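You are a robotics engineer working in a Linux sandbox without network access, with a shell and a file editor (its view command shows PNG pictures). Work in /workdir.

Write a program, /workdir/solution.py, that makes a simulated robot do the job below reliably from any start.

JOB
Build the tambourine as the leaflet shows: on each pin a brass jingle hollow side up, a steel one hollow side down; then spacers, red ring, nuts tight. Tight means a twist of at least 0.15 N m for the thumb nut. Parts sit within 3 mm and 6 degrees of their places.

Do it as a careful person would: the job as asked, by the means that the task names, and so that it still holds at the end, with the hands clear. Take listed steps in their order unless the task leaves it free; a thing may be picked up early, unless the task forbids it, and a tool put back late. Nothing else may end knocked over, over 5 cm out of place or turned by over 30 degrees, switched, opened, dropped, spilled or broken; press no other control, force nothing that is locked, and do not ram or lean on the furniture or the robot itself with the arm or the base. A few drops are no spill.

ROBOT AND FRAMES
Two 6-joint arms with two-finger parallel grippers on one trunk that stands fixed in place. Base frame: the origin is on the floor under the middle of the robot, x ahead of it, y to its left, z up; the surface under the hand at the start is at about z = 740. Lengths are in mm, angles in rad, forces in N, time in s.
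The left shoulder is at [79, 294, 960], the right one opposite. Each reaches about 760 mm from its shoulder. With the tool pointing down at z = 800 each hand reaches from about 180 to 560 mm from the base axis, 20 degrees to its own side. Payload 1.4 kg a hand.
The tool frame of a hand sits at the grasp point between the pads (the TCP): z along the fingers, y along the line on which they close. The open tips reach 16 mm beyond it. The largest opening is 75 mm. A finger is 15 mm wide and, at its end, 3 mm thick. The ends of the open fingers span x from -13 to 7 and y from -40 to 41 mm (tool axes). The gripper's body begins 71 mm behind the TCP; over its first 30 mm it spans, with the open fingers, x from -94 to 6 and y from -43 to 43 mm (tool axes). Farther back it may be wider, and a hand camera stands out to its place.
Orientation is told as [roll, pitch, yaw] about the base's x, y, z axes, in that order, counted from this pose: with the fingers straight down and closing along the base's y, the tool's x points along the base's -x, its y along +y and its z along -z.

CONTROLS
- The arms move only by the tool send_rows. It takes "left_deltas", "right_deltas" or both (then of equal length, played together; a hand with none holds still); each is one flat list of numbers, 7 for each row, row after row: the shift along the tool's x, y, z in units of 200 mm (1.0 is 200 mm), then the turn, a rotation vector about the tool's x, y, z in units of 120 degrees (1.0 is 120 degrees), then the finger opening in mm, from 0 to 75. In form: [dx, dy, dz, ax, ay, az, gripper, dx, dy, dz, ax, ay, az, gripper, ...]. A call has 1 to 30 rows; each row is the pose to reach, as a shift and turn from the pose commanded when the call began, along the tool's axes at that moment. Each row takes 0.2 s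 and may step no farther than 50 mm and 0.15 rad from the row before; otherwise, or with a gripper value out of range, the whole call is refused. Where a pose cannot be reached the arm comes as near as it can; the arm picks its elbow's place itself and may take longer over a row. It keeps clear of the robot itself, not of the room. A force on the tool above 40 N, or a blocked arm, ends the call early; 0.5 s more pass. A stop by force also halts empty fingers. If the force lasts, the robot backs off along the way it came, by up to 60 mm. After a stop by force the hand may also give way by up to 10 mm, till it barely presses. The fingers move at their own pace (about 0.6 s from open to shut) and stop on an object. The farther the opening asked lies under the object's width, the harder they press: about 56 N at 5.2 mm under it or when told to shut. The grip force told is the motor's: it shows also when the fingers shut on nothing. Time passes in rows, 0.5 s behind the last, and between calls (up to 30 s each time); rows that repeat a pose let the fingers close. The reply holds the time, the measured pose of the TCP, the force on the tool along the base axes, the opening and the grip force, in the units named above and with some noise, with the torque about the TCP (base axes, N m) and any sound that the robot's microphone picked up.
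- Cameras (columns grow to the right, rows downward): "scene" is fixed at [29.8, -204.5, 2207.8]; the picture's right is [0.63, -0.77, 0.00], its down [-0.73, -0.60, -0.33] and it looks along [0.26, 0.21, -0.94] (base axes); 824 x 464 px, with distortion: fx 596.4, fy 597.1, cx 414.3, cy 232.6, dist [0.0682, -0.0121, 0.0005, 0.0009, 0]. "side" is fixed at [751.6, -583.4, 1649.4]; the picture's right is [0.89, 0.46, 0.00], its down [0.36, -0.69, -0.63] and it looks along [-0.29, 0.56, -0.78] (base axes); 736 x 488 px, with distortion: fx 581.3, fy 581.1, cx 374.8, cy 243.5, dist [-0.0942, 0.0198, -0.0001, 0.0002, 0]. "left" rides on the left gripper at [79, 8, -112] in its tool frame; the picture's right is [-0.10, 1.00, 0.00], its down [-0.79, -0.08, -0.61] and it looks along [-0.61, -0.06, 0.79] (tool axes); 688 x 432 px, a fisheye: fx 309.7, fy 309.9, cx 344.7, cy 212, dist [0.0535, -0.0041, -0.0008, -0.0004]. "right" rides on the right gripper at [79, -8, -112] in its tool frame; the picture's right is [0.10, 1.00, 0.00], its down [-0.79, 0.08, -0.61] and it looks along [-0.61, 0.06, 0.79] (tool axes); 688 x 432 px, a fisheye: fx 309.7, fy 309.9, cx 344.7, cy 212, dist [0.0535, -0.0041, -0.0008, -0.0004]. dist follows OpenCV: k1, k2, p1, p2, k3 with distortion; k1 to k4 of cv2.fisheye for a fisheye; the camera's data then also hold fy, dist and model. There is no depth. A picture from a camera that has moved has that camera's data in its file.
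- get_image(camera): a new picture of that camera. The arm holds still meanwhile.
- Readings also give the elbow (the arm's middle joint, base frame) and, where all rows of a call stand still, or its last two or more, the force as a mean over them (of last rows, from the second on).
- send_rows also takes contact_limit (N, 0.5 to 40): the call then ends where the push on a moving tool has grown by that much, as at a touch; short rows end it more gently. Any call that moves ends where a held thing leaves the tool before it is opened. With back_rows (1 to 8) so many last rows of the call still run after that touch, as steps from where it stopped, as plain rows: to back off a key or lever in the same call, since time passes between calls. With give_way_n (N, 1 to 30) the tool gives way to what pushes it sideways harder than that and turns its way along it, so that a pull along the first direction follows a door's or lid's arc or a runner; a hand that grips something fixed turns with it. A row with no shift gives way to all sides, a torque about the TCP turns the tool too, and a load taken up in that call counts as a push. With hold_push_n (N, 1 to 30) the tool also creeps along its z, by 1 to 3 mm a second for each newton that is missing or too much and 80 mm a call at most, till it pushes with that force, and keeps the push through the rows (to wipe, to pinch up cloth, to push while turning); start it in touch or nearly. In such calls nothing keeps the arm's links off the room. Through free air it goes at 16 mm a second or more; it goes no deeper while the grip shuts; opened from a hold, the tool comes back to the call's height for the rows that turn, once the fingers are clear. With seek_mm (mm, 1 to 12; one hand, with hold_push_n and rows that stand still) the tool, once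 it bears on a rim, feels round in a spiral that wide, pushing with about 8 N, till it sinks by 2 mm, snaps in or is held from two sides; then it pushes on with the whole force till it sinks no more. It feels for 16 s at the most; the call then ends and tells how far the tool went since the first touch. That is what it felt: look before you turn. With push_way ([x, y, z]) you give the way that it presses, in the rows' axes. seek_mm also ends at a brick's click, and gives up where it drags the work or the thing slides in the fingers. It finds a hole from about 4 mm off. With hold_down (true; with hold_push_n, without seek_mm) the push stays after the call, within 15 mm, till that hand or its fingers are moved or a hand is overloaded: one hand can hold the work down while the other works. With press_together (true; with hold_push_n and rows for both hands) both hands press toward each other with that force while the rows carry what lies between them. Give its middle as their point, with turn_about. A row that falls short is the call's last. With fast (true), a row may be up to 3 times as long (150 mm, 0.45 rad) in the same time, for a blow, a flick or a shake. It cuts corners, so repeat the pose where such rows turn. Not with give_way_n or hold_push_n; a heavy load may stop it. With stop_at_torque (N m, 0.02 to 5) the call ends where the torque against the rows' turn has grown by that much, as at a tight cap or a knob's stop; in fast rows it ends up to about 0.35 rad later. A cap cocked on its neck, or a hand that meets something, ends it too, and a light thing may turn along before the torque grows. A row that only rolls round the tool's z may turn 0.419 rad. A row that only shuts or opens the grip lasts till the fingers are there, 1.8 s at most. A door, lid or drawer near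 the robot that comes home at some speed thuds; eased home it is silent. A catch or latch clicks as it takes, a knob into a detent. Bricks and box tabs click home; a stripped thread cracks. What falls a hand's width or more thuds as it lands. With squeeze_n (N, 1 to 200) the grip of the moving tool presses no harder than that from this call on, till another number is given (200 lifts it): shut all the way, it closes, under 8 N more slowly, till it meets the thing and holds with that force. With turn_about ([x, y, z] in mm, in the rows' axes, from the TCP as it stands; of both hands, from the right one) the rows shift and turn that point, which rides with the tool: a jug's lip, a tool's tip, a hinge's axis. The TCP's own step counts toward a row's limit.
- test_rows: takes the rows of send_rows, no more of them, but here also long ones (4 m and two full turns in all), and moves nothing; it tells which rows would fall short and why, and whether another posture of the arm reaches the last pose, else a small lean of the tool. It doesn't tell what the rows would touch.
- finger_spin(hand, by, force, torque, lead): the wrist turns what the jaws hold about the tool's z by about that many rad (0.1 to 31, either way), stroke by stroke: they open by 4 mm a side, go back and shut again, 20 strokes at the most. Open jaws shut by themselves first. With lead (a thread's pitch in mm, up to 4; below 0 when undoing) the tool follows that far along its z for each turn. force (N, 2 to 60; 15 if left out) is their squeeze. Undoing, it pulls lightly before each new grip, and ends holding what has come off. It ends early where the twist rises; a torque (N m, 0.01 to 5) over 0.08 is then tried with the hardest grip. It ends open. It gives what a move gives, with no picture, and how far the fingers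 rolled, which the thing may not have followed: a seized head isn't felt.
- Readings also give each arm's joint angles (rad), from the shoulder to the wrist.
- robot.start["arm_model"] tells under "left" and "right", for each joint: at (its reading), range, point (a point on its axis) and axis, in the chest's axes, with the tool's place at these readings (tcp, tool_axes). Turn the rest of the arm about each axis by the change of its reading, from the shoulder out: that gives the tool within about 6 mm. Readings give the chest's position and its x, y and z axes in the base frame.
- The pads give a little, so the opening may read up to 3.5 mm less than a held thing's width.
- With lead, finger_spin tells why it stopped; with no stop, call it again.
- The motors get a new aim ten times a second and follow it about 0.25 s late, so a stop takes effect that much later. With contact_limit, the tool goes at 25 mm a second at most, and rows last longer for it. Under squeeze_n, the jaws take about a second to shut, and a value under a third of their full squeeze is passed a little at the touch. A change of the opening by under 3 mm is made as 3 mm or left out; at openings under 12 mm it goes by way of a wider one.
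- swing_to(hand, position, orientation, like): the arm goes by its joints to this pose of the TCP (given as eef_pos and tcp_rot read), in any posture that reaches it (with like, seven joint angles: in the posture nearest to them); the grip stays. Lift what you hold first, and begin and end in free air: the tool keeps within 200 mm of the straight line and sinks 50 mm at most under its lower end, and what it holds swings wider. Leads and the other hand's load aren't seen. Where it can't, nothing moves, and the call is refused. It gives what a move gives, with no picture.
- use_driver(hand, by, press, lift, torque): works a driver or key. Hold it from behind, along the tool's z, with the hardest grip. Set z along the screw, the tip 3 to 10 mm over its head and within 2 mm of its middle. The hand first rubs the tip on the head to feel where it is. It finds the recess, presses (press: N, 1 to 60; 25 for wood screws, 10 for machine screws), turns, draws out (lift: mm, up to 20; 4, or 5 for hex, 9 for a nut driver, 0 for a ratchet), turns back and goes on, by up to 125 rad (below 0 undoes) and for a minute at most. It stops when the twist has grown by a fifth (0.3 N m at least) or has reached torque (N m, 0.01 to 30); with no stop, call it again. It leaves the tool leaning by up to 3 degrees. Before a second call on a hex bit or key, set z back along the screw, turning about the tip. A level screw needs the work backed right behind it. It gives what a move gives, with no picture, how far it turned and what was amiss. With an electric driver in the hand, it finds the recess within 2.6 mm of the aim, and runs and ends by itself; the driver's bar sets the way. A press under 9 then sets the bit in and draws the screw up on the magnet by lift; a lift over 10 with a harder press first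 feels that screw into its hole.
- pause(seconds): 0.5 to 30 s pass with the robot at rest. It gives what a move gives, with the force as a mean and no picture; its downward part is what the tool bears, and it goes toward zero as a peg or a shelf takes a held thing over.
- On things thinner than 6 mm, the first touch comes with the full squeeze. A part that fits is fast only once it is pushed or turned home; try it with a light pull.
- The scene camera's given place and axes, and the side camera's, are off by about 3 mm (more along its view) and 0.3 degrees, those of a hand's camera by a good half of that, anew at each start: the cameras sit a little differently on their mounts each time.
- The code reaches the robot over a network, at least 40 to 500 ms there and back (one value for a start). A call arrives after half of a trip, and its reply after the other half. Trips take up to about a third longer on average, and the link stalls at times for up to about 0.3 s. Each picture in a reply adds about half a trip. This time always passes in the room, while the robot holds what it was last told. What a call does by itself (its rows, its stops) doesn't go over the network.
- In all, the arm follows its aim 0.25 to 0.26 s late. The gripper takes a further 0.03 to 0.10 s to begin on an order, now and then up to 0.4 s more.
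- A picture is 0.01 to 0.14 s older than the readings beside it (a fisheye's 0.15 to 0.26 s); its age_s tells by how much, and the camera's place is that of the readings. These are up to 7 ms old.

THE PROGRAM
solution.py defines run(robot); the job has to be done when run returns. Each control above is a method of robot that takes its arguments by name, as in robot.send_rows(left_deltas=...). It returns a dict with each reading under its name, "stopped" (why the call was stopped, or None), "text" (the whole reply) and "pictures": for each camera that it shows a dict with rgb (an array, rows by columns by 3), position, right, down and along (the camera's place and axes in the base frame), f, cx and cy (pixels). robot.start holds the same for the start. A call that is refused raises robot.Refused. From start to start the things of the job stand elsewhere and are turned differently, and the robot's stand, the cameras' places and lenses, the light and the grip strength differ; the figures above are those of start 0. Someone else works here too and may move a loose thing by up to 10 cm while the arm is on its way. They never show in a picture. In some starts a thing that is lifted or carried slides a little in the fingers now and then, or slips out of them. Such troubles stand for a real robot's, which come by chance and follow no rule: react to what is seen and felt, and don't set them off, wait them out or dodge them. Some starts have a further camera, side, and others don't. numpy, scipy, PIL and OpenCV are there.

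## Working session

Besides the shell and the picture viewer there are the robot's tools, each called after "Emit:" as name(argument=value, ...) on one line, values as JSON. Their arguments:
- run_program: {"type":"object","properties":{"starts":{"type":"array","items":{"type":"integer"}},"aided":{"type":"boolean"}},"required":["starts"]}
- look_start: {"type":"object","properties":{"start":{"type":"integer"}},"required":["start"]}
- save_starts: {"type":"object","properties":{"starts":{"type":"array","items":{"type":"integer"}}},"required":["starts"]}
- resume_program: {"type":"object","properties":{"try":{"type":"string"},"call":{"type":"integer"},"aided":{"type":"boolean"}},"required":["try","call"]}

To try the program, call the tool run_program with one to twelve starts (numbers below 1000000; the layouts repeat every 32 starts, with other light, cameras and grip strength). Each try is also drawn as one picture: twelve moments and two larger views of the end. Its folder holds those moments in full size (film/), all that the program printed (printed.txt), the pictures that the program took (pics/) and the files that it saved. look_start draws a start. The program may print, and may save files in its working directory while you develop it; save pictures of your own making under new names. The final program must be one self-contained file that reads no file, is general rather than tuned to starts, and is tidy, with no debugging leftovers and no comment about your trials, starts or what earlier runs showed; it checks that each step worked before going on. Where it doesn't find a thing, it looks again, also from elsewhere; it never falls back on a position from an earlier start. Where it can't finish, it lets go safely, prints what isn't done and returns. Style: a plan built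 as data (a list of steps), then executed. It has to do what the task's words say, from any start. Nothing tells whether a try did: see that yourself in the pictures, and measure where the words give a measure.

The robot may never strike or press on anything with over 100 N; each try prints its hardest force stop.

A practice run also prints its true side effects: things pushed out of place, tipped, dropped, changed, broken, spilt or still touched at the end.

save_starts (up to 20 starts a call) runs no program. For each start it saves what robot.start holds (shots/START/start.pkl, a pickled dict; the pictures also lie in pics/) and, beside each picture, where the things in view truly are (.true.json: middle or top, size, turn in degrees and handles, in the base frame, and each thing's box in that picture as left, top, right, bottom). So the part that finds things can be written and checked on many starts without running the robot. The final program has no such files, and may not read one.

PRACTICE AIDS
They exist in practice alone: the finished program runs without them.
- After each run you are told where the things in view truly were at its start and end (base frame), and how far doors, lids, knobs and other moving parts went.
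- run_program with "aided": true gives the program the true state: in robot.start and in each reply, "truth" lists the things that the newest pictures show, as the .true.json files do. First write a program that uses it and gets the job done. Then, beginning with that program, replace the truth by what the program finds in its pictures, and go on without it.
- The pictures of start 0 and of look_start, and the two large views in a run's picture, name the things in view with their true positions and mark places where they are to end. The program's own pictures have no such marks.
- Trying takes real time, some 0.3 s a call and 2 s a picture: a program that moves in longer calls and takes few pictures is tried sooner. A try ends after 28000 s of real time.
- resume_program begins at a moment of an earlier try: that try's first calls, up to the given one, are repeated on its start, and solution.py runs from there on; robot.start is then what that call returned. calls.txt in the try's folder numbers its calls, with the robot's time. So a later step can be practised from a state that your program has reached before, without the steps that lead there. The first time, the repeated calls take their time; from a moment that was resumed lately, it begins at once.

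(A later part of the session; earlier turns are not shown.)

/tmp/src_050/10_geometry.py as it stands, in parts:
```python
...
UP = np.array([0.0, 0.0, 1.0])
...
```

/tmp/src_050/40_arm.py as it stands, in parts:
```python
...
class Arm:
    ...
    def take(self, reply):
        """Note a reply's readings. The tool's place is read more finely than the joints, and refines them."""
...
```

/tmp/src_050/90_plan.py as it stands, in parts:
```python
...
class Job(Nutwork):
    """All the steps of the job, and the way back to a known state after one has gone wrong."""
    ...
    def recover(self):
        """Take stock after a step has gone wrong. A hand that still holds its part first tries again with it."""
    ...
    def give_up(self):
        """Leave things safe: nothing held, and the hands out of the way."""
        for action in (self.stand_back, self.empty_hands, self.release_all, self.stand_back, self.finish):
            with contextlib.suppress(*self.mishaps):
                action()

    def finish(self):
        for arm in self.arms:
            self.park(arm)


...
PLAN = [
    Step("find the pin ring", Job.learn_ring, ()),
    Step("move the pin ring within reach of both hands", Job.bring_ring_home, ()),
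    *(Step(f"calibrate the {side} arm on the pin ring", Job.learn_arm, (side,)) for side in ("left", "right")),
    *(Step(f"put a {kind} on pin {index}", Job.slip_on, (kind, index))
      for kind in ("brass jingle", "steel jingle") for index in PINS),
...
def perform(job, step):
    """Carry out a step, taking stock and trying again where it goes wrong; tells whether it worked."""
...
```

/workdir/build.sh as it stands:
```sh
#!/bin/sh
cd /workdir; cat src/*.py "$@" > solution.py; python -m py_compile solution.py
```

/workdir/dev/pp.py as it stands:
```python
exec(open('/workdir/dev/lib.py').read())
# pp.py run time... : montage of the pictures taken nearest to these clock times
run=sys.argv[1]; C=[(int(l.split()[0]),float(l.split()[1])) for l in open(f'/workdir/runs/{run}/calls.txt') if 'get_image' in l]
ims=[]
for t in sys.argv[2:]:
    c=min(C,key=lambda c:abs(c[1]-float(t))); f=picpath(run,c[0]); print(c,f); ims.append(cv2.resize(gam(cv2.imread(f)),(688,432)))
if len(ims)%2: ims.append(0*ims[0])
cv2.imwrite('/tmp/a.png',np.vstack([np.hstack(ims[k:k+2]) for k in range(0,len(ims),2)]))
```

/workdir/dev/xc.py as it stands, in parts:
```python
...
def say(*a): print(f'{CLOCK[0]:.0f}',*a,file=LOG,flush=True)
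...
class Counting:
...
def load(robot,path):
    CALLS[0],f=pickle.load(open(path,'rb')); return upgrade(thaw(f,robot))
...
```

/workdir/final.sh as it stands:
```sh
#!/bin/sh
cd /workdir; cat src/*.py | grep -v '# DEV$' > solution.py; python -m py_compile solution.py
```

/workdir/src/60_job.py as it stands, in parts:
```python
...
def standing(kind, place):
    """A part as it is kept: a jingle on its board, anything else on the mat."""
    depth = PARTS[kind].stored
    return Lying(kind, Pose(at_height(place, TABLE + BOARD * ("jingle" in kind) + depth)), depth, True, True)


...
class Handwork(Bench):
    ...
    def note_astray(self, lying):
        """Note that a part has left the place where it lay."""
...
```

```bash
cd /workdir && for s in 117 100 97 99 105 135; do echo == $s; grep -A5 FORCED runs/051_start$s/log.txt | grep -E "FORCED|aside|touch|lying|closed|TROUBLE" | awk '{ $1=""; printf "%s |", $0; if ($0 ~ /closed|TROUBLE the steel/) printf "\n"}' | cut -c1-210; done
```

```text
== 117
 FORCED open [-0.9 -4.2 11.2] | aside 4.2 | touch -7.1 [ 1.7 -1.6 2.9] | lying 0.91 95 [0. 0.2 4.7] | closed 45.2 [-1.3 0.7 3.6] |
 FORCED blind [-3.9 -5.5 11.8] | aside 0.0 | touch -4.5 [ 0.1 -0.2 2.4] | lying 0.99 89 [1.3 2.5 3.2] | closed 43.5 [-10.2 -2.6 7.1] |
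 FORCED open [ 6.5 -5.3 15.2] | aside 5.3 | touch -4.3 [-3. -0.5 2.1] | lying 0.94 94 [ 1.5 -0.7 2.3] | closed 43.2 [-3.2 -5.6 6.3] |
 FORCED blind [ 1.7 -5.3 13.5] | aside 0.0 | touch -4.5 [-2.8 -0.2 1.7] | lying 0.89 85 [3.2 3.8 1.6] | closed 44.1 [-7.5 -2.1 9.9] |
 FORCED blind [ 3.1 -6.1 14.6] | aside 0.0 | touch -4.0 [0.8 0.2 2.4] | lying 0.97 95 [2.5 2.9 1.9] | closed 43.8 [-6.7 -2.5 10.2] |
 FORCED open [ 0.2 5.4 13.9] | aside 5.4 | touch -3.6 [-3.8 1. 2.9] | lying 0.92 95 [3.6 0.3 1. ] | closed 43.2 [-6.9 4.9 11.3] |
== 100
 FORCED open [ 3.8 -5.1 12.9] | aside 5.1 | touch -3.3 [-0.5 -0.1 2.8] | lying 1.0 100 [2.2 0.2 1.4] | closed 45.3 [-6.1 -5.4 11.3] |
 FORCED blind [ 2.7 -4.6 12.3] | aside 0.0 | touch -3.5 [-1.1 -0.3 1.9] | lying 0.99 85 [1.4 2.5 2.2] | closed 44.2 [-6.4 -1.9 9.8] |
 FORCED open [ 0.9 -5.6 12.1] | aside 5.6 | touch -3.6 [-2.2 -0.2 0.9] | lying 1.0 94 [-0.7 0.9 2.6] | closed 43.3 [-4.1 -7.3 4.5] |
 FORCED blind [ 4.2 6. 14.1] | aside 0.0 | touch -3.5 [-4.1 0.5 1.5] | lying 0.0 0 [0. 0. 0.] | TROUBLE the steel jingle no longer lies flat between the fingers |
 FORCED blind [ 1.2 5.7 13.3] | aside 0.0 | touch -3.4 [-0.1 0.4 2.7] | lying 0.93 80 [ 1.8 -1.2 1.5] | closed 44.9 [-6.2 2.3 7.5] |
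 FORCED open [ 0.4 -5.7 12.9] | aside 5.7 | touch -3.4 [-2.2 0.3 2.9] | lying 0.9 92 [0.3 0.3 2.6] | closed 43.3 [-6.3 -5.1 8.1] |
== 97
 FORCED open [ 3.1 -5.2 14.6] | aside 5.2 | touch -2.8 [1.7 0.2 2. ] | lying 0.0 0 [0. 0. 0.] | TROUBLE the steel jingle no longer lies flat between the fingers |
 FORCED blind [-0.6 -6. 12.5] | aside 0.0 | touch -2.4 [-1.4 -0.6 3.5] | lying 0.92 83 [ 2.9 3.1 -0. ] | closed 44.7 [-7. -1.2 9.9] |
 FORCED open [ 3. 5.4 14.6] | aside 5.4 | touch -2.3 [-0.2 0.6 1.4] | lying 0.97 95 [ 2.3 0.4 -0. ] | closed 43.8 [-5.3 5.8 9.4] |
 FORCED blind [ 1.3 -5.4 14.4] | aside 0.0 | touch -2.9 [-2.2 0.3 1.6] | lying 0.96 88 [ 5.1 2.9 -0.1] | closed 42.6 [-8.1 -1.2 13.4] |
 FORCED blind [ 4.5 -5.5 14.1] | aside 0.0 | touch -2.7 [-2.8 0.3 2. ] | lying 0.89 85 [ 7.6 2.2 -1.1] | closed 44.1 [-6.4 -1.4 12.7] |
 FORCED open [ 2.8 5.2 13.1] | aside 5.2 | touch -2.7 [-3.7 -0.6 3.8] | lying 0.94 96 [ 5.6 0.3 -0.5] | closed 43.8 [-6.4 4.7 13.4] |
== 99
 FORCED open [ 2.1 5.2 13.2] | aside 5.2 | touch -6.4 [-2.9 0.3 3. ] | lying 0.93 89 [1.4 0.4 3.9] | closed 50.6 [-8.9 5.9 8.1] |
 TROUBLE the fingers missed the steel jingle | FORCED blind [-1.4 6.7 13.5] | aside 0.0 | touch 4.8 [-1.6 -0.8 3.3] | lying 1.0 90 [ 0.8 -1. -6.5] | closed 2.2 [2.1 6.1 6. ] |
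 TROUBLE the fingers missed the steel jingle | FORCED open [-3. -6.6 13.6] | aside 6.6 | touch -7.1 [-2.2 -0.7 0.8] | lying 0.98 117 [-0.1 -0.4 5.3] | closed 44.0 [-6.4 -0.3 5.7] |
 FORCED blind [ 5.7 -5.6 16.6] | aside 0.0 | touch 5.8 [-3.3 0.1 4.2] | lying 0.8 75 [ 3. 0.2 -7.4] | TROUBLE the right hand stopped: stopped in row 4 (right hand): the held thing left the tool; the commanded p
 FORCED open [ 4.6 5.4 12.7] | aside 5.4 | touch -5.1 [-2.2 0.2 2. ] | lying 1.0 99 [3.8 0.7 2.3] | closed 43.3 [-8. 5.4 11.6] |
== 105
 FORCED open [-0.1 5.6 12.5] | aside 5.6 | touch -5.2 [-1.2 -1. 4.3] | lying 0.94 93 [ 0.1 -0.9 4.1] | closed 50.5 [-8.7 5. 7.9] |
 TROUBLE the fingers missed the steel jingle | FORCED blind [ 2.6 5.3 12.1] | aside 0.0 | touch -5.0 [-3.4 0.5 1. ] | lying 0.99 90 [-1. -1.5 3.3] | closed 43.4 [-2.6 3.6 3.5] |
 FORCED open [ 0.3 -4. 11.4] | aside 4.0 | touch -5.3 [-3.6 -0.9 2.4] | lying 0.99 94 [-1. -0.6 3.6] | closed 44.9 [-1.9 -5.8 3.4] |
 FORCED blind [ 4.8 4.8 15. ] | aside 0.0 | touch 5.5 [-1.3 -0.5 4.1] | lying 0.71 66 [-2.7 0.2 -1.6] | closed 2.3 [8.6 4.8 2.7] |
 TROUBLE the fingers missed the steel jingle | FORCED blind [ 6.5 -5.6 18.3] | aside 0.0 | touch -2.4 [-2. -0.5 0.3] | lying 0.0 0 [0. 0. 0.] | TROUBLE the steel jingle no longer lies flat between the fingers |
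 FORCED open [-0.7 -5. 9.7] | aside 5.0 | touch -4.7 [-3.5 -1.1 1.7] | lying 0.95 95 [0.6 0.5 3.1] | closed 43.3 [-5.4 -5.1 6.6] |
== 135
 FORCED open [-1. 5.2 10.3] | aside 5.2 | touch -2.9 [-3.6 -0.7 0.5] | lying 1.0 104 [-0.7 -1. 1.9] | closed 44.8 [-1.4 2.4 5.1] |
 FORCED blind [-1.1 4.4 12.6] | aside 0.0 | touch -3.4 [-0.9 0.1 1.6] | lying 0.94 85 [-2.3 -0.7 2.4] | closed 43.5 [-1.9 2.6 4.8] |
 FORCED open [-0. 4.7 11.6] | aside 4.7 | touch -2.5 [-4.7 -1.5 0.9] | lying 1.0 105 [ 0.4 -0.6 2.1] | closed 43.5 [0.9 1.5 4.7] |
 FORCED blind [ 2.6 -5.6 14.8] | aside 0.0 | touch -2.6 [-5. -0.8 0.4] | lying 0.93 88 [0.8 1.8 1.3] | closed 45.1 [-4.8 -3. 8.8] |
 FORCED blind [ 4.3 -5.4 11.9] | aside 0.0 | touch -2.6 [-3.6 -0.7 3.4] | lying 0.92 84 [1.4 2.2 0.4] | closed 45.1 [-1.1 -3.1 7.7] |
 FORCED open [ 2.1 6.4 11.2] | aside 6.4 | touch -2.5 [-4. 0.2 0.9] | lying 0.86 86 [ 1.1 -0.1 0.7] | closed 44.2 [-2.5 5.4 8.5] |
```

```bash
cd /workdir && for s in 100 97 105; do t=$(grep "no longer lies" runs/051_start$s/log.txt | head -1 | cut -d' ' -f1); echo == $s $t; grep -E "SAVED|no longer|fetch" runs/051_start$s/log.txt | grep -B2 "no longer" | cut -c1-110; awk -v t=$t '$2>t-4 && $2<t+3' runs/051_start$s/calls.txt; done
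```

```text
== 100 385
363 SAVED 13 call 136
371   fetch right steel jingle [ 579. -341.] lean 0.24 0.98 118 [-8.3 11.7  0.6] None
385 TROUBLE the steel jingle no longer lies flat between the fingers 
142 382.6 s send_rows
143 385.4 s send_rows
144 385.8 s get_image
145 387.8 s send_rows
== 97 260
241 SAVED 10 call 103
248   fetch right steel jingle [ 576. -288.] lean 0.36 1.0 120 [-6.   6.9 -1.1] None
260 TROUBLE the steel jingle no longer lies flat between the fingers 
109 257.2 s send_rows
110 259.6 s send_rows
111 259.8 s get_image
112 261.2 s send_rows
== 105 490
468 SAVED 14 call 203
476   fetch right steel jingle [ 592. -235.] lean 0.24 0.99 119 [-8.  -1.7  0.6] None
490 TROUBLE the steel jingle no longer lies flat between the fingers 
209 487.2 s send_rows
210 490.4 s send_rows
211 490.6 s get_image
212 492.3 s send_rows
```

```bash
cd /workdir && cat > dev/y10.py <<'E'
def run(robot):
    robot=Counting(robot); clock=robot.start['clock']
    s,n,call,place=min([(100,13,144,[579,-341],385.8),(97,10,111,[576,-288],259.8),(105,14,211,[592,-235],490.6)],key=lambda c:abs(c[4]-clock))[:4]
    J=load(robot,f'/workdir/runs/051_start{s}/state_{n}.pkl'); CALLS[0]=call; CAP[0]=clock+600
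    for a in J.arms: a.take(robot.start); a.aim=a.q.copy(); a.adrift=True
    J.right.grip=J.right.opening
    J.note_astray(standing('steel jingle',np.array([*place,740.])))
    Job.fell_into_place=lambda *a:False
    J.recover()
    if not perform(J,PLAN[n]):
        J.give_up(); say('GAVE UP',n); return
    J.finish(); say('DONE')
E
./build.sh dev/xc.py dev/y10.py; python dev/pp.py 051_start100 386 >/dev/null; cp /tmp/a.png /tmp/a1.png; python dev/pp.py 051_start97 260 > /dev/null; cp /tmp/a.png /tmp/a2.png; python dev/pp.py 051_start105 490.6 >/dev/null; python -c "
import cv2,numpy as np
a=[cv2.imread(f)[:,150:550] for f in('/tmp/a1.png','/tmp/a2.png','/tmp/a.png')]; cv2.imwrite('/tmp/b.png',np.hstack(a))"
```

```text
(no output)
```

View /tmp/b.png

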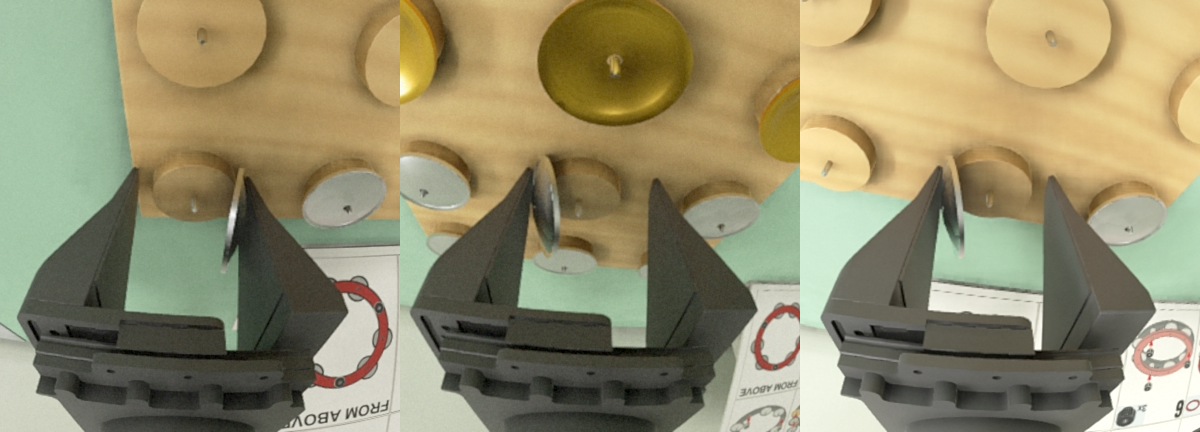

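Emit:
resume_program(try="051_start97", call=111)

```text
start 97: the program ran to its end; ended at 330 s after 37 calls; force stops 0; side effects: none; picture: runs/052_start97/film.png
truly, at the start (base frame, mm): pin ring middle [561.0, -21.0, 763.0], turned -10.0 degrees; top ring middle [519.0, 276.0, 745.0], turned 81.0 degrees; brass jingle middle [423.0, -196.0, 761.0], turned -93.0 degrees; steel jingle middle [579.0, -205.0, 761.0], turned -93.0 degrees; brass jingle middle [418.0, -274.0, 761.0], turned -93.0 degrees; steel jingle middle [574.0, -283.0, 761.0], turned -93.0 degrees; brass jingle middle [414.0, -352.0, 761.0], turned -93.0 degrees; steel jingle middle [569.0, -361.0, 761.0], turned -93.0 degrees; brass jingle middle [501.0, -201.0, 761.0], turned -93.0 degrees; steel jingle middle [656.0, -210.0, 761.0], turned -93.0 degrees; brass jingle middle [496.0, -278.0, 761.0], turned -93.0 degrees; steel jingle middle [652.0, -288.0, 761.0], turned -93.0 degrees; brass jingle middle [491.0, -356.0, 761.0], turned -93.0 degrees; steel jingle middle [647.0, -365.0, 761.0], turned -93.0 degrees; spacer middle [284.0, -81.0, 748.0], turned 76.0 degrees; spacer middle [417.0, 76.0, 748.0], turned 139.0 degrees
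truly, at the end (base frame, mm): pin ring middle [340.0, 53.0, 763.0], turned 41.0 degrees; top ring middle [519.0, 276.0, 745.0], turned 81.0 degrees; brass jingle middle [423.0, -196.0, 761.0], turned -93.0 degrees; steel jingle middle [579.0, -205.0, 761.0], turned -93.0 degrees; brass jingle middle [418.0, -274.0, 761.0], turned -93.0 degrees; steel jingle middle [395.0, 121.0, 755.0], turned -82.0 degrees; brass jingle middle [414.0, -352.0, 761.0], turned -93.0 degrees; steel jingle middle [569.0, -361.0, 761.0], turned -93.0 degrees; brass jingle middle [501.0, -201.0, 761.0], turned -93.0 degrees; steel jingle middle [656.0, -210.0, 761.0], turned -93.0 degrees; brass jingle middle [496.0, -278.0, 761.0], turned -93.0 degrees; steel jingle middle [652.0, -288.0, 761.0], turned -93.0 degrees; brass jingle middle [491.0, -356.0, 761.0], turned -93.0 degrees; steel jingle middle [647.0, -365.0, 761.0], turned -93.0 degrees; spacer middle [284.0, -81.0, 748.0], turned 76.0 degrees; spacer middle [300.0, 213.0, 748.0], turned 151.0 degrees
```

Emit:
resume_program(try="051_start100", call=144)

```text
start 100: the program ran to its end; ended at 484 s after 44 calls; force stops 0; side effects: none; picture: runs/053_start100/film.png
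truly, at the start (base frame, mm): pin ring middle [522.0, 24.0, 763.0], turned -92.0 degrees; top ring middle [572.0, 277.0, 745.0], turned -81.0 degrees; brass jingle middle [342.0, -173.0, 761.0], turned -92.0 degrees; steel jingle middle [498.0, -178.0, 761.0], turned -92.0 degrees; brass jingle middle [340.0, -251.0, 761.0], turned -92.0 degrees; steel jingle middle [496.0, -256.0, 761.0], turned -92.0 degrees; brass jingle middle [337.0, -329.0, 761.0], turned -92.0 degrees; steel jingle middle [493.0, -334.0, 761.0], turned -92.0 degrees; brass jingle middle [420.0, -175.0, 761.0], turned -92.0 degrees; steel jingle middle [576.0, -180.0, 761.0], turned -92.0 degrees; brass jingle middle [418.0, -253.0, 761.0], turned -92.0 degrees; steel jingle middle [574.0, -258.0, 761.0], turned -92.0 degrees; brass jingle middle [415.0, -331.0, 761.0], turned -92.0 degrees; steel jingle middle [571.0, -336.0, 761.0], turned -92.0 degrees; spacer middle [364.0, 61.0, 748.0], turned -10.0 degrees; spacer middle [348.0, -51.0, 748.0], turned 53.0 degrees
truly, at the end (base frame, mm): pin ring middle [331.0, 106.0, 763.0], turned -76.0 degrees; top ring middle [572.0, 277.0, 745.0], turned -81.0 degrees; brass jingle middle [340.0, -171.0, 761.0], turned -91.0 degrees; steel jingle middle [243.0, 114.0, 755.0], turned -49.0 degrees; brass jingle middle [338.0, -249.0, 761.0], turned -91.0 degrees; steel jingle middle [324.0, 193.0, 755.0], turned -5.0 degrees; brass jingle middle [337.0, -326.0, 761.0], turned -91.0 degrees; steel jingle middle [382.0, 177.0, 755.0], turned -76.0 degrees; brass jingle middle [418.0, -172.0, 761.0], turned -91.0 degrees; steel jingle middle [573.0, -173.0, 761.0], turned -91.0 degrees; brass jingle middle [416.0, -250.0, 761.0], turned -91.0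 degrees; steel jingle middle [572.0, -252.0, 761.0], turned -91.0 degrees; brass jingle middle [415.0, -328.0, 761.0], turned -91.0 degrees; steel jingle middle [258.0, 56.0, 755.0], turned -141.0 degrees; spacer middle [302.0, -55.0, 748.0], turned -65.0 degrees; spacer middle [348.0, -51.0, 748.0], turned 53.0 degrees
```

```bash
cd /workdir; for d in $(ls -dt runs/* | head -2); do echo == $d; grep -vE "approach|nudge|dip" $d/log.txt | cut -c1-190 | head -70; done
```

```text
== runs/053_start100
393 overview {'pin ring': [[336.0, 104.0]], 'red ring': [[576.0, 278.0]], 'brass jingle': [[419.0, -251.0], [421.0, -174.0], [344.0, -251.0], [418.0, -330.0], [344.0, -173.0], [339.0, -329.0
393 STEP put a steel jingle on pin 5 0 call 150
393 overview {'pin ring': [[336.0, 103.0]], 'red ring': [[576.0, 278.0]], 'brass jingle': [[419.0, -251.0], [421.0, -174.0], [342.0, -251.0], [418.0, -330.0], [344.0, -173.0], [339.0, -329.0
393   fallen [([560.0, -320.0], 0.78), ([196.0, 694.0], 0.46), ([568.0, -158.0], 0.43), ([656.0, -264.0], 0.43)]
420   inspected (np.float64(0.98), array([ 557.3, -323.4,  763.1]), array([-45.6,  18. ,  87.1])) None
430    lying 1.0 120 [-0.7 -0.  -0.2]
430   around [0.7 0.2 0. ]
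430   aside 0.3
434   touch -0.6 [-0.1  0.2  1. ]
434    lying 1.0 83 [ 0.3 -0.  -0.5]
438   closed 44.7 [1.4 0.  8.4]
446     held 0.76 26 [ 1.2 -0.   8.3] [ 3.2 -2.8]
446     ring 0.9 94 5 [-0.6 -0.7 -0.3] [ 0.  -0.1  0.2]
446    hover [ 56.2  -0.4 -11.2] [ 5.8  8.1 22. ]
452    contact [-0.2  0.9  1.8] 0.38 27 [ 0.2 -0.  -0.1] depth 0.0
454     held 0.84 32 [ 1.3 -0.1  8.3] [ 1.6 -2.2]
454     ring 0.93 98 5 [ 1.  -0.1  0.1] [-0.  -0.1 -0.1]
462    contact [-0.2 -0.2 -0. ] 0.41 29 [ 0.5 -0.  -0. ] depth 1.6
464     held 0.82 30 [ 1.3 -0.1  8.3] [ 1.8 -2. ]
464     ring 0.86 90 6 [-0.9  0.4  0.1] [ 0.  -0.2  0.2]
472    contact [-1.3 -1.9 -8.8] 0.39 28 [ 0.3  0.  -0.1] depth 1.6
479     ring 0.78 109 6 [ 0.  -0.2  0.2] [ 0.  -0.1 -0.3]
479   seated steel jingle 5 0.6 72 [-1.9  0.8 -0.1] brass 0.00 None
484 DONE
== runs/052_start97
266 overview {'pin ring': [[341.0, 50.0]], 'red ring': [[518.0, 274.0]], 'brass jingle': [[495.0, -283.0], [500.0, -206.0], [490.0, -362.0], [417.0, -279.0], [423.0, -202.0], [412.0, -359.0]
266 STEP put a steel jingle on pin 1 0 call 117
266 overview {'pin ring': [[341.0, 50.0]], 'red ring': [[518.0, 274.0]], 'brass jingle': [[495.0, -283.0], [500.0, -206.0], [490.0, -362.0], [417.0, -279.0], [423.0, -202.0], [412.0, -359.0]
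266   fallen [([564.0, -298.0], 0.83), ([738.0, -78.0], 0.46), ([198.0, 642.0], 0.35), ([364.0, 210.0], 0.28)]
286   inspected (np.float64(0.99), array([ 561.2, -296.2,  761.1]), array([-35.9, -27.7,  89.1])) None
296    lying 0.96 115 [-1.1  0.9 -2.7]
296   around [ 1.8 -0.9  0.1]
296   aside 0.7
299   touch 5.1 [0.4 0.4 1. ]
299    lying 0.92 85 [ 2.3  0.2 -0.7]
301   closed 45.2 [ 7.2  0.2 11.1]
308     held 0.91 73 [ 7.1  0.7 11.1] [ 2.8 -1.3]
308     ring 0.92 105 5 [ 1.   1.8 -0.5] [-0.   0.  -0.1]
308    hover [45.  15.5 55.4] [ 2.8  5.1 23.4]
313    contact [0.3 0.  1.7] 0.89 72 [ 0.3  0.3 -0.2] depth 0.0
315     held 1.26 69 [ 6.7  0.9 10.8] [ 1.8 -0.6]
315     ring 0.91 87 3 [-0.2  0.3 -0. ] [-0.  -0.1  0.1]
318    contact [-1.6 -1.2 -9.9] 0.76 61 [-0.  -0.1 -0.5] depth 1.5
324     ring 0.81 101 4 [ 0.2  0.1 -0.2] [-0.  -0.  -0.1]
324   seated steel jingle 1 0.49 59 [-3.  -1.1 -1. ] brass 0.00 None
330 DONE
```

```bash
cd /workdir && ls runs/050_start133/film runs/050_start133/pics | tail -22; python -c "
import cv2; print(cv2.imread('runs/050_start133/film.png').shape)"; cat /tmp/chk.py
```

```text
788_left.json
788_left.png
796_left.json
796_left.png
804_left.json
804_left.png
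813_left.json
813_left.png
821_left.json
821_left.png
837_left.json
837_left.png
839_left.json
839_left.png
849_left.json
849_left.png
851_left.json
851_left.png
862_left.json
862_left.png
864_left.json
864_left.png
(1000, 1280, 3)
import re,sys,glob
for f in sorted(glob.glob(f'runs/{sys.argv[1]}_start*/log.txt')):
    L=open(f).read().split('\n'); out=[]; cur=None
    for l in L:
        m=re.match(r'\d+ STEP (screw|try).* stud (\d)',l)
        if m: cur=[m[1]+m[2],None,[]]; out.append(cur)
        elif cur and re.match(r'\d+    nut ',l):
            v=re.findall(r'\[([^\]]*)\]',l); 
            if float(l.split()[2])>.6: cur[1]=float(v[0].split()[2])
        elif cur and 'twist' in l: cur[2].append(float(l.split()[2]))
    print(f.split('/')[1],L[-2].split()[1],' | '.join(f"{a} z{b} {max(c[-2:]):.2f}/{len(c)}" for a,b,c in out if c))
```

```bash
cd /workdir && cat src/80_nuts.py
```

```text
# ----------------------------------------------------------------------------------------- the nuts

NUT_IN_HAND = np.array([0.0, 0.0, 13.0])
TIGHT = 0.33  # twist (N m) to be read at the wrist; this allows for what the joints' friction adds


def heading_of(arm):
    return bearing(-arm.pose()[1][:, 0])


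def clockwise(start, end):
    """The clockwise turn from one heading to another."""
    return (start - end + 1) % (2 * np.pi) - 1


class Nutwork(Ringwork):
    """Screwing the nuts down, stroke by stroke."""

    def __init__(self, robot):
        super().__init__(robot)
        self.tight = set()

    def see_nut(self, index, height):
        """Where a picture from the left hand shows the nut on a stud, and its height; it was about this high."""
        view = self.left.look()
        ring = self.see_ring(view) or self.lose_ring()
        for start, loose in itertools.product((height, NUT.seat, NUT.seat + 3, NUT_STARTED + 3), (False, True)):
            seen = see_part(view, "nut", Pose(ring.post(index, start)), *(
                ([0.1, 0.1, 0.01, 1, 1, 2], WIDE) if loose else ([0.01, 0.01, 0.01, 0.2, 0.2, 2], (4, 3, 2, 2))))
            say("   nut", round(seen.share, 2), seen.count, seen.t - ring.post(index, 0), within(view.tool, seen).t, ring.t, "yaw %.1f" % np.degrees(ring.yaw))  # DEV
            if seen.share > 0.6:
                return seen.t, seen.t[2] - ring.t[2]
        if not coverage(view, "dark", Pose(ring.post(index, STUD_TOP + 6)), 4, 9) > 0.6:
            self.fitted[index].remove("nut")
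            self.astray["nut"] += 1
        raise Trouble(f"no nut shows on stud {index}")

    def stroke_range(self, centre):
        """The first and the last heading of the longest stroke that the left hand can make about a nut."""
        arm, runs = self.left, [[]]
        facing = bearing(centre - arm.shoulder)
        for heading in facing + np.arange(1.8, -1.81, -0.1):
            R = attitude(heading, 0)
            q = arm.at_ease(centre - R @ NUT_IN_HAND, R, 0.07, 6)
            if q is not None and arm.crowding(q, 44, []) < 3:
                runs[-1].append(heading)
            else:
                runs.append([])
        run = max(runs, key=len)
        if len(run) < 6:
            raise Trouble("a nut is out of reach")
        return run[0], run[-1]

    def grip_nut(self, index, centre, height, heading):
        """Shut the left hand on the nut on a stud. Gives the nut's place and its height as they are seen."""
        arm, R = self.left, attitude(heading, 0)
        for slack in (1.0, 1.1, 1.2, 1.3, 1.4, 1.5):
            arm.approach(centre - R @ NUT_IN_HAND, R, grip=44)
            centre, height = self.see_nut(index, height)
            if (np.abs(within(arm.pose(), Pose(centre)).t - NUT_IN_HAND) < slack * np.array([2.5, 3, 3.5])).all():
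                arm.set_grip(0, squeeze_n=200)
                if abs(arm.opening - 2 * NUT.radius + 1) > 3:
                    break
                return centre, height
        raise Trouble(f"the fingers miss the nut on stud {index}")

    def turn_nut(self, local, last, press, drag=0.0):
        """Turn the held nut, bearing on it, till the hand has the last heading; tells if it met resistance."""
        arm = self.left
        path = arm.circle(arm.point(local), clockwise(heading_of(arm), last), drag - UP)
        arm.follow([arm.q] * 2, settle=0, press=press)
        stopped = not path or arm.follow(path, settle=0, press=press, stop_at_torque=0.14)["stopped"]
        say("   stroke", len(path), press, drag, arm.force, arm.torque * 100, bool(stopped))  # DEV
        return stopped

    def tighten(self, local, last):
        """Turn the held nut on in small steps, pressing so that the tambourine stays; tells if it got tight."""
        arm, twists = self.left, [0.0]
        for q in arm.circle(arm.point(local), max(clockwise(heading_of(arm), last), 0), np.zeros(3), 0.1):
            arm.follow([q], settle=0, press=14)
            arm.play([arm.aim] * 3, press=14)
            twists.append(arm.torque[2])
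            say("   twist %.2f %.0f" % (twists[-1], 1000 * (arm.q - q)[5]), arm.force, arm.point(local) - arm.point(local, q))  # DEV
            if np.mean(twists[-2:]) > TIGHT:
                return True
            if sum(twist > 0.2 for twist in twists) > 5:
                return np.median(twists[-4:]) > 0.8 * TIGHT
        return False

    def release_nut(self, local, heading):
        """Let go of a nut on its stud and lift the hand, turning it back to this heading."""
        arm = self.left
        arm.shift(np.zeros(6), hold=1)
        arm.set_grip(44, 3)
        if arm.adrift:
            arm.rise(24, 8)
        else:
            back = arm.circle(arm.point(local), -clockwise(heading, heading_of(arm)), 14 * UP, 0.28)
            arm.follow(back, settle=0, fast=True)

    def start_nut(self, index):
        """Set a nut on a stud and give it its first turn."""
        arm = self.left
        if self.fell_into_place("nut", index):
            return self.note_fitted("nut", index)
        if not arm.held:
            self.take_for("nut", index)
        first, last = self.stroke_range(self.ring.post(index, NUT_STARTED))
        self.thread(arm, index)
        local, arm.held = arm.held[1].t * [1, 0, 1], None
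        self.note_fitted("nut", index)
        self.turn_nut(local, last, 6)
        self.release_nut(local, first)

    def fasten(self, index):
        """Screw a nut onto a stud till it is tight. The strokes also keep the stud where the hand turns freely."""
        arm = self.left
        if "nut" not in self.fitted[index]:
            self.start_nut(index)
        self.make_room_for(arm)
        centre, heights = self.ring.post(index, NUT_STARTED), [NUT_STARTED]
        beyond = gap(centre, arm.shoulder) - arm.upright_reach(centre[2] + NUT_IN_HAND[2]) + 20
        keep = centre - max(0.0, beyond) * ray(bearing(centre - arm.shoulder))
        while len(heights) < 11 or np.median(heights[-3:]) < np.median(heights[-10:-7]) - 1:
            first, last = self.stroke_range(centre)
            centre, height = self.grip_nut(index, centre, heights[-1], first)
            heights.append(height)
            local = within(arm.pose(), Pose(centre)).t * [1, 0, 1]
            if height < NUT.seat + 2.5:
                tight = (index in self.tight or self.turn_nut(local, last, 10)) and self.tighten(local, last)
                if tight:
                    self.tight.add(index)
                    return self.release_nut(local, heading_of(arm))
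            elif height < NUT_STARTED - 1.5 and gap(keep, centre) > 10:
                self.turn_nut(local, last, 1.5, at_height(keep - centre, 0) * min(0.7, 8 / gap(keep, centre)))
            else:
                self.turn_nut(local, last, 6)
            self.release_nut(local, first)
        raise Trouble(f"the nut on stud {index} does not get tight")
```

```bash
cd /workdir && cat > /tmp/ends.py <<'E'
import glob,sys,cv2,numpy as np
ims=[]
for d in sorted(glob.glob(f'runs/{sys.argv[1]}_start*')):
    f=max(glob.glob(d+'/pics/*_left.png'),key=lambda f:int(f.split('/')[-1].split('_')[0]))
    im=cv2.imread(f); im=(255*(im/255.)**.65).astype(np.uint8)[40:400,104:584].copy()
    cv2.putText(im,d.split('start')[1],(5,25),0,.9,(0,0,255),2); ims.append(cv2.resize(im,(400,300),interpolation=cv2.INTER_AREA))
while len(ims)%4: ims.append(0*ims[0])
cv2.imwrite('/tmp/e.png',np.vstack([np.hstack(ims[k:k+4]) for k in range(0,len(ims),4)]))
E
python /tmp/ends.py 050
```

```text
(no output)
```

View /tmp/e.png

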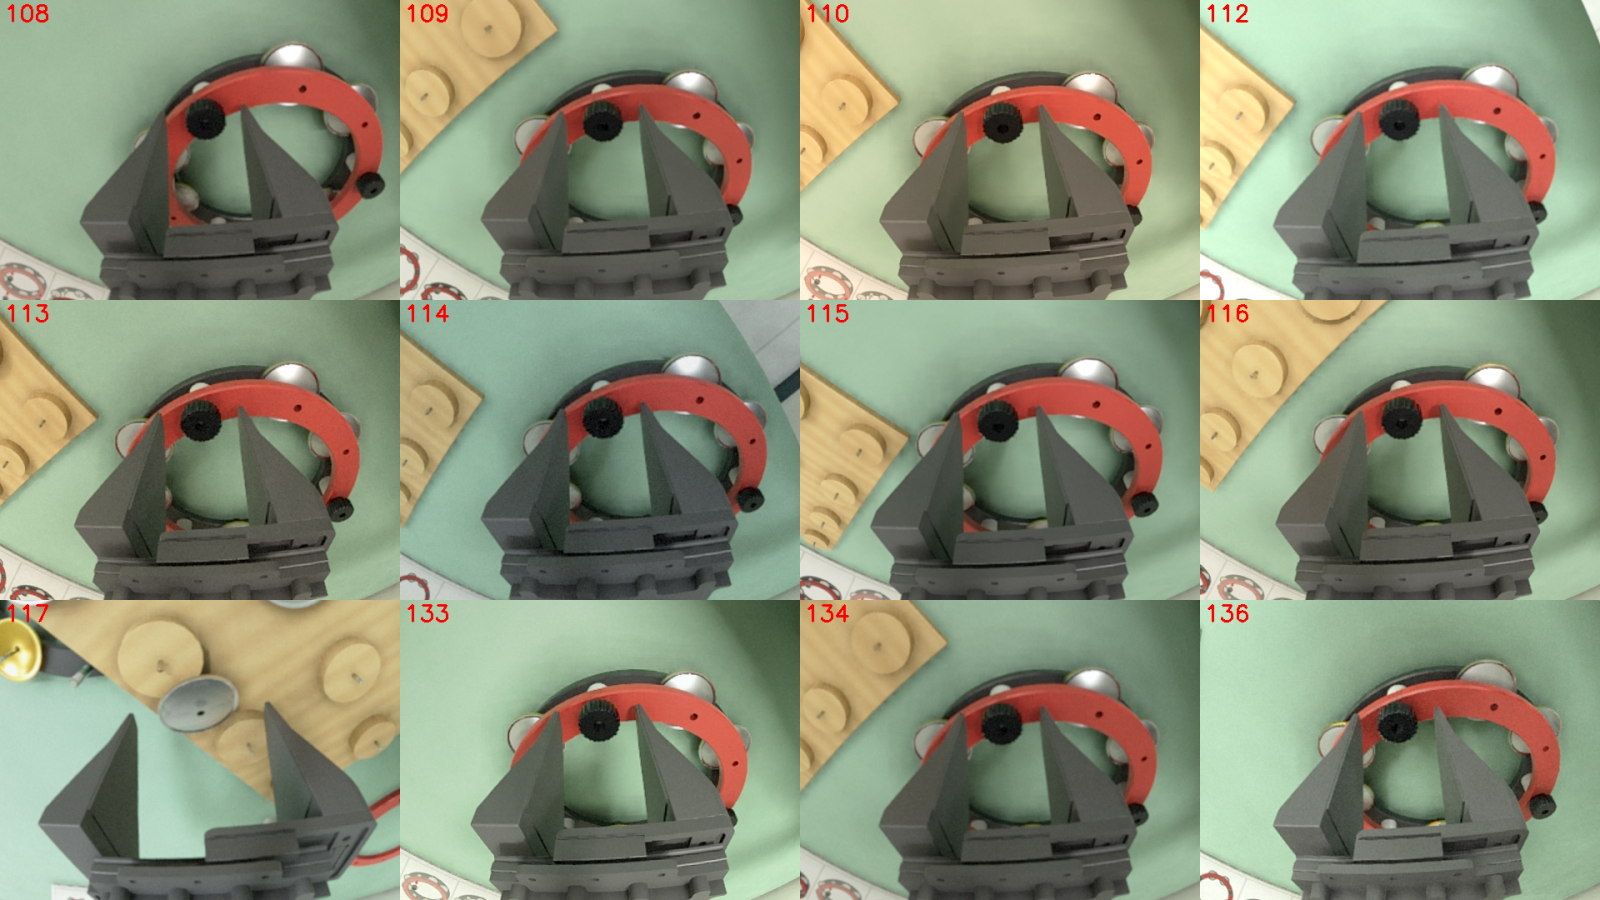

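```bash
cd /workdir && ./final.sh && diff dev/final_050.py solution.py; awk 'length>120' solution.py | wc -l; grep -nE "DEV|say\(|record\(|truth|open\(" solution.py | head; python /tmp/names.py 2>&1 | tail -5; md5sum solution.py; cp solution.py dev/final_054.py
```

```text
1803c1803,1804
<         arm.set_grip(2 * PARTS[lying.kind].radius + 6, 2)
---
>         aside = abs(within(arm.pose(), lying.pose).t[1] - np.median(arm.midlines or [0]))
>         arm.set_grip(2 * (PARTS[lying.kind].radius + np.clip(aside + 2, 3, 8)), 2)  # a finger on the rim would tip it
1816a1818,1820
>         if seen.share < 0.3 and "jingle" in lying.kind:  # closing now might take hold of the board instead
>             self.note_astray(lying)
>             raise Trouble(f"the {lying.kind} no longer lies flat between the fingers")
1835c1839,1845
<         known = lying.kept or (kind in BODIES and any(gap(place, lying.pose.t) < 22 for place in self.loose[kind]))
---
>         self.note_astray(lying)
>         arm.rise(16, 6)
> 
>     def note_astray(self, lying):
>         """Note that a part has left the place where it lay."""
>         kind, origin = lying.kind, lying.pose.t
>         known = lying.kept or (kind in BODIES and any(gap(place, origin) < 22 for place in self.loose[kind]))
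1837,1838c1847,1848
<             self.forget(kind, lying.pose.t)
<             self.bosses += [at_height(lying.pose.t, TABLE)] * ("jingle" in kind)
---
>             self.forget(kind, origin)
>             self.bosses += [at_height(origin, TABLE)] * ("jingle" in kind)
1840d1849
<         arm.rise(16, 6)
0
unused local forget apart
unused local obstacles part
unused local press_on facing
unused top {'run'}
unread attrs set()
87b0aa0acb3624c4ec51563dd2c06f63  solution.py
```

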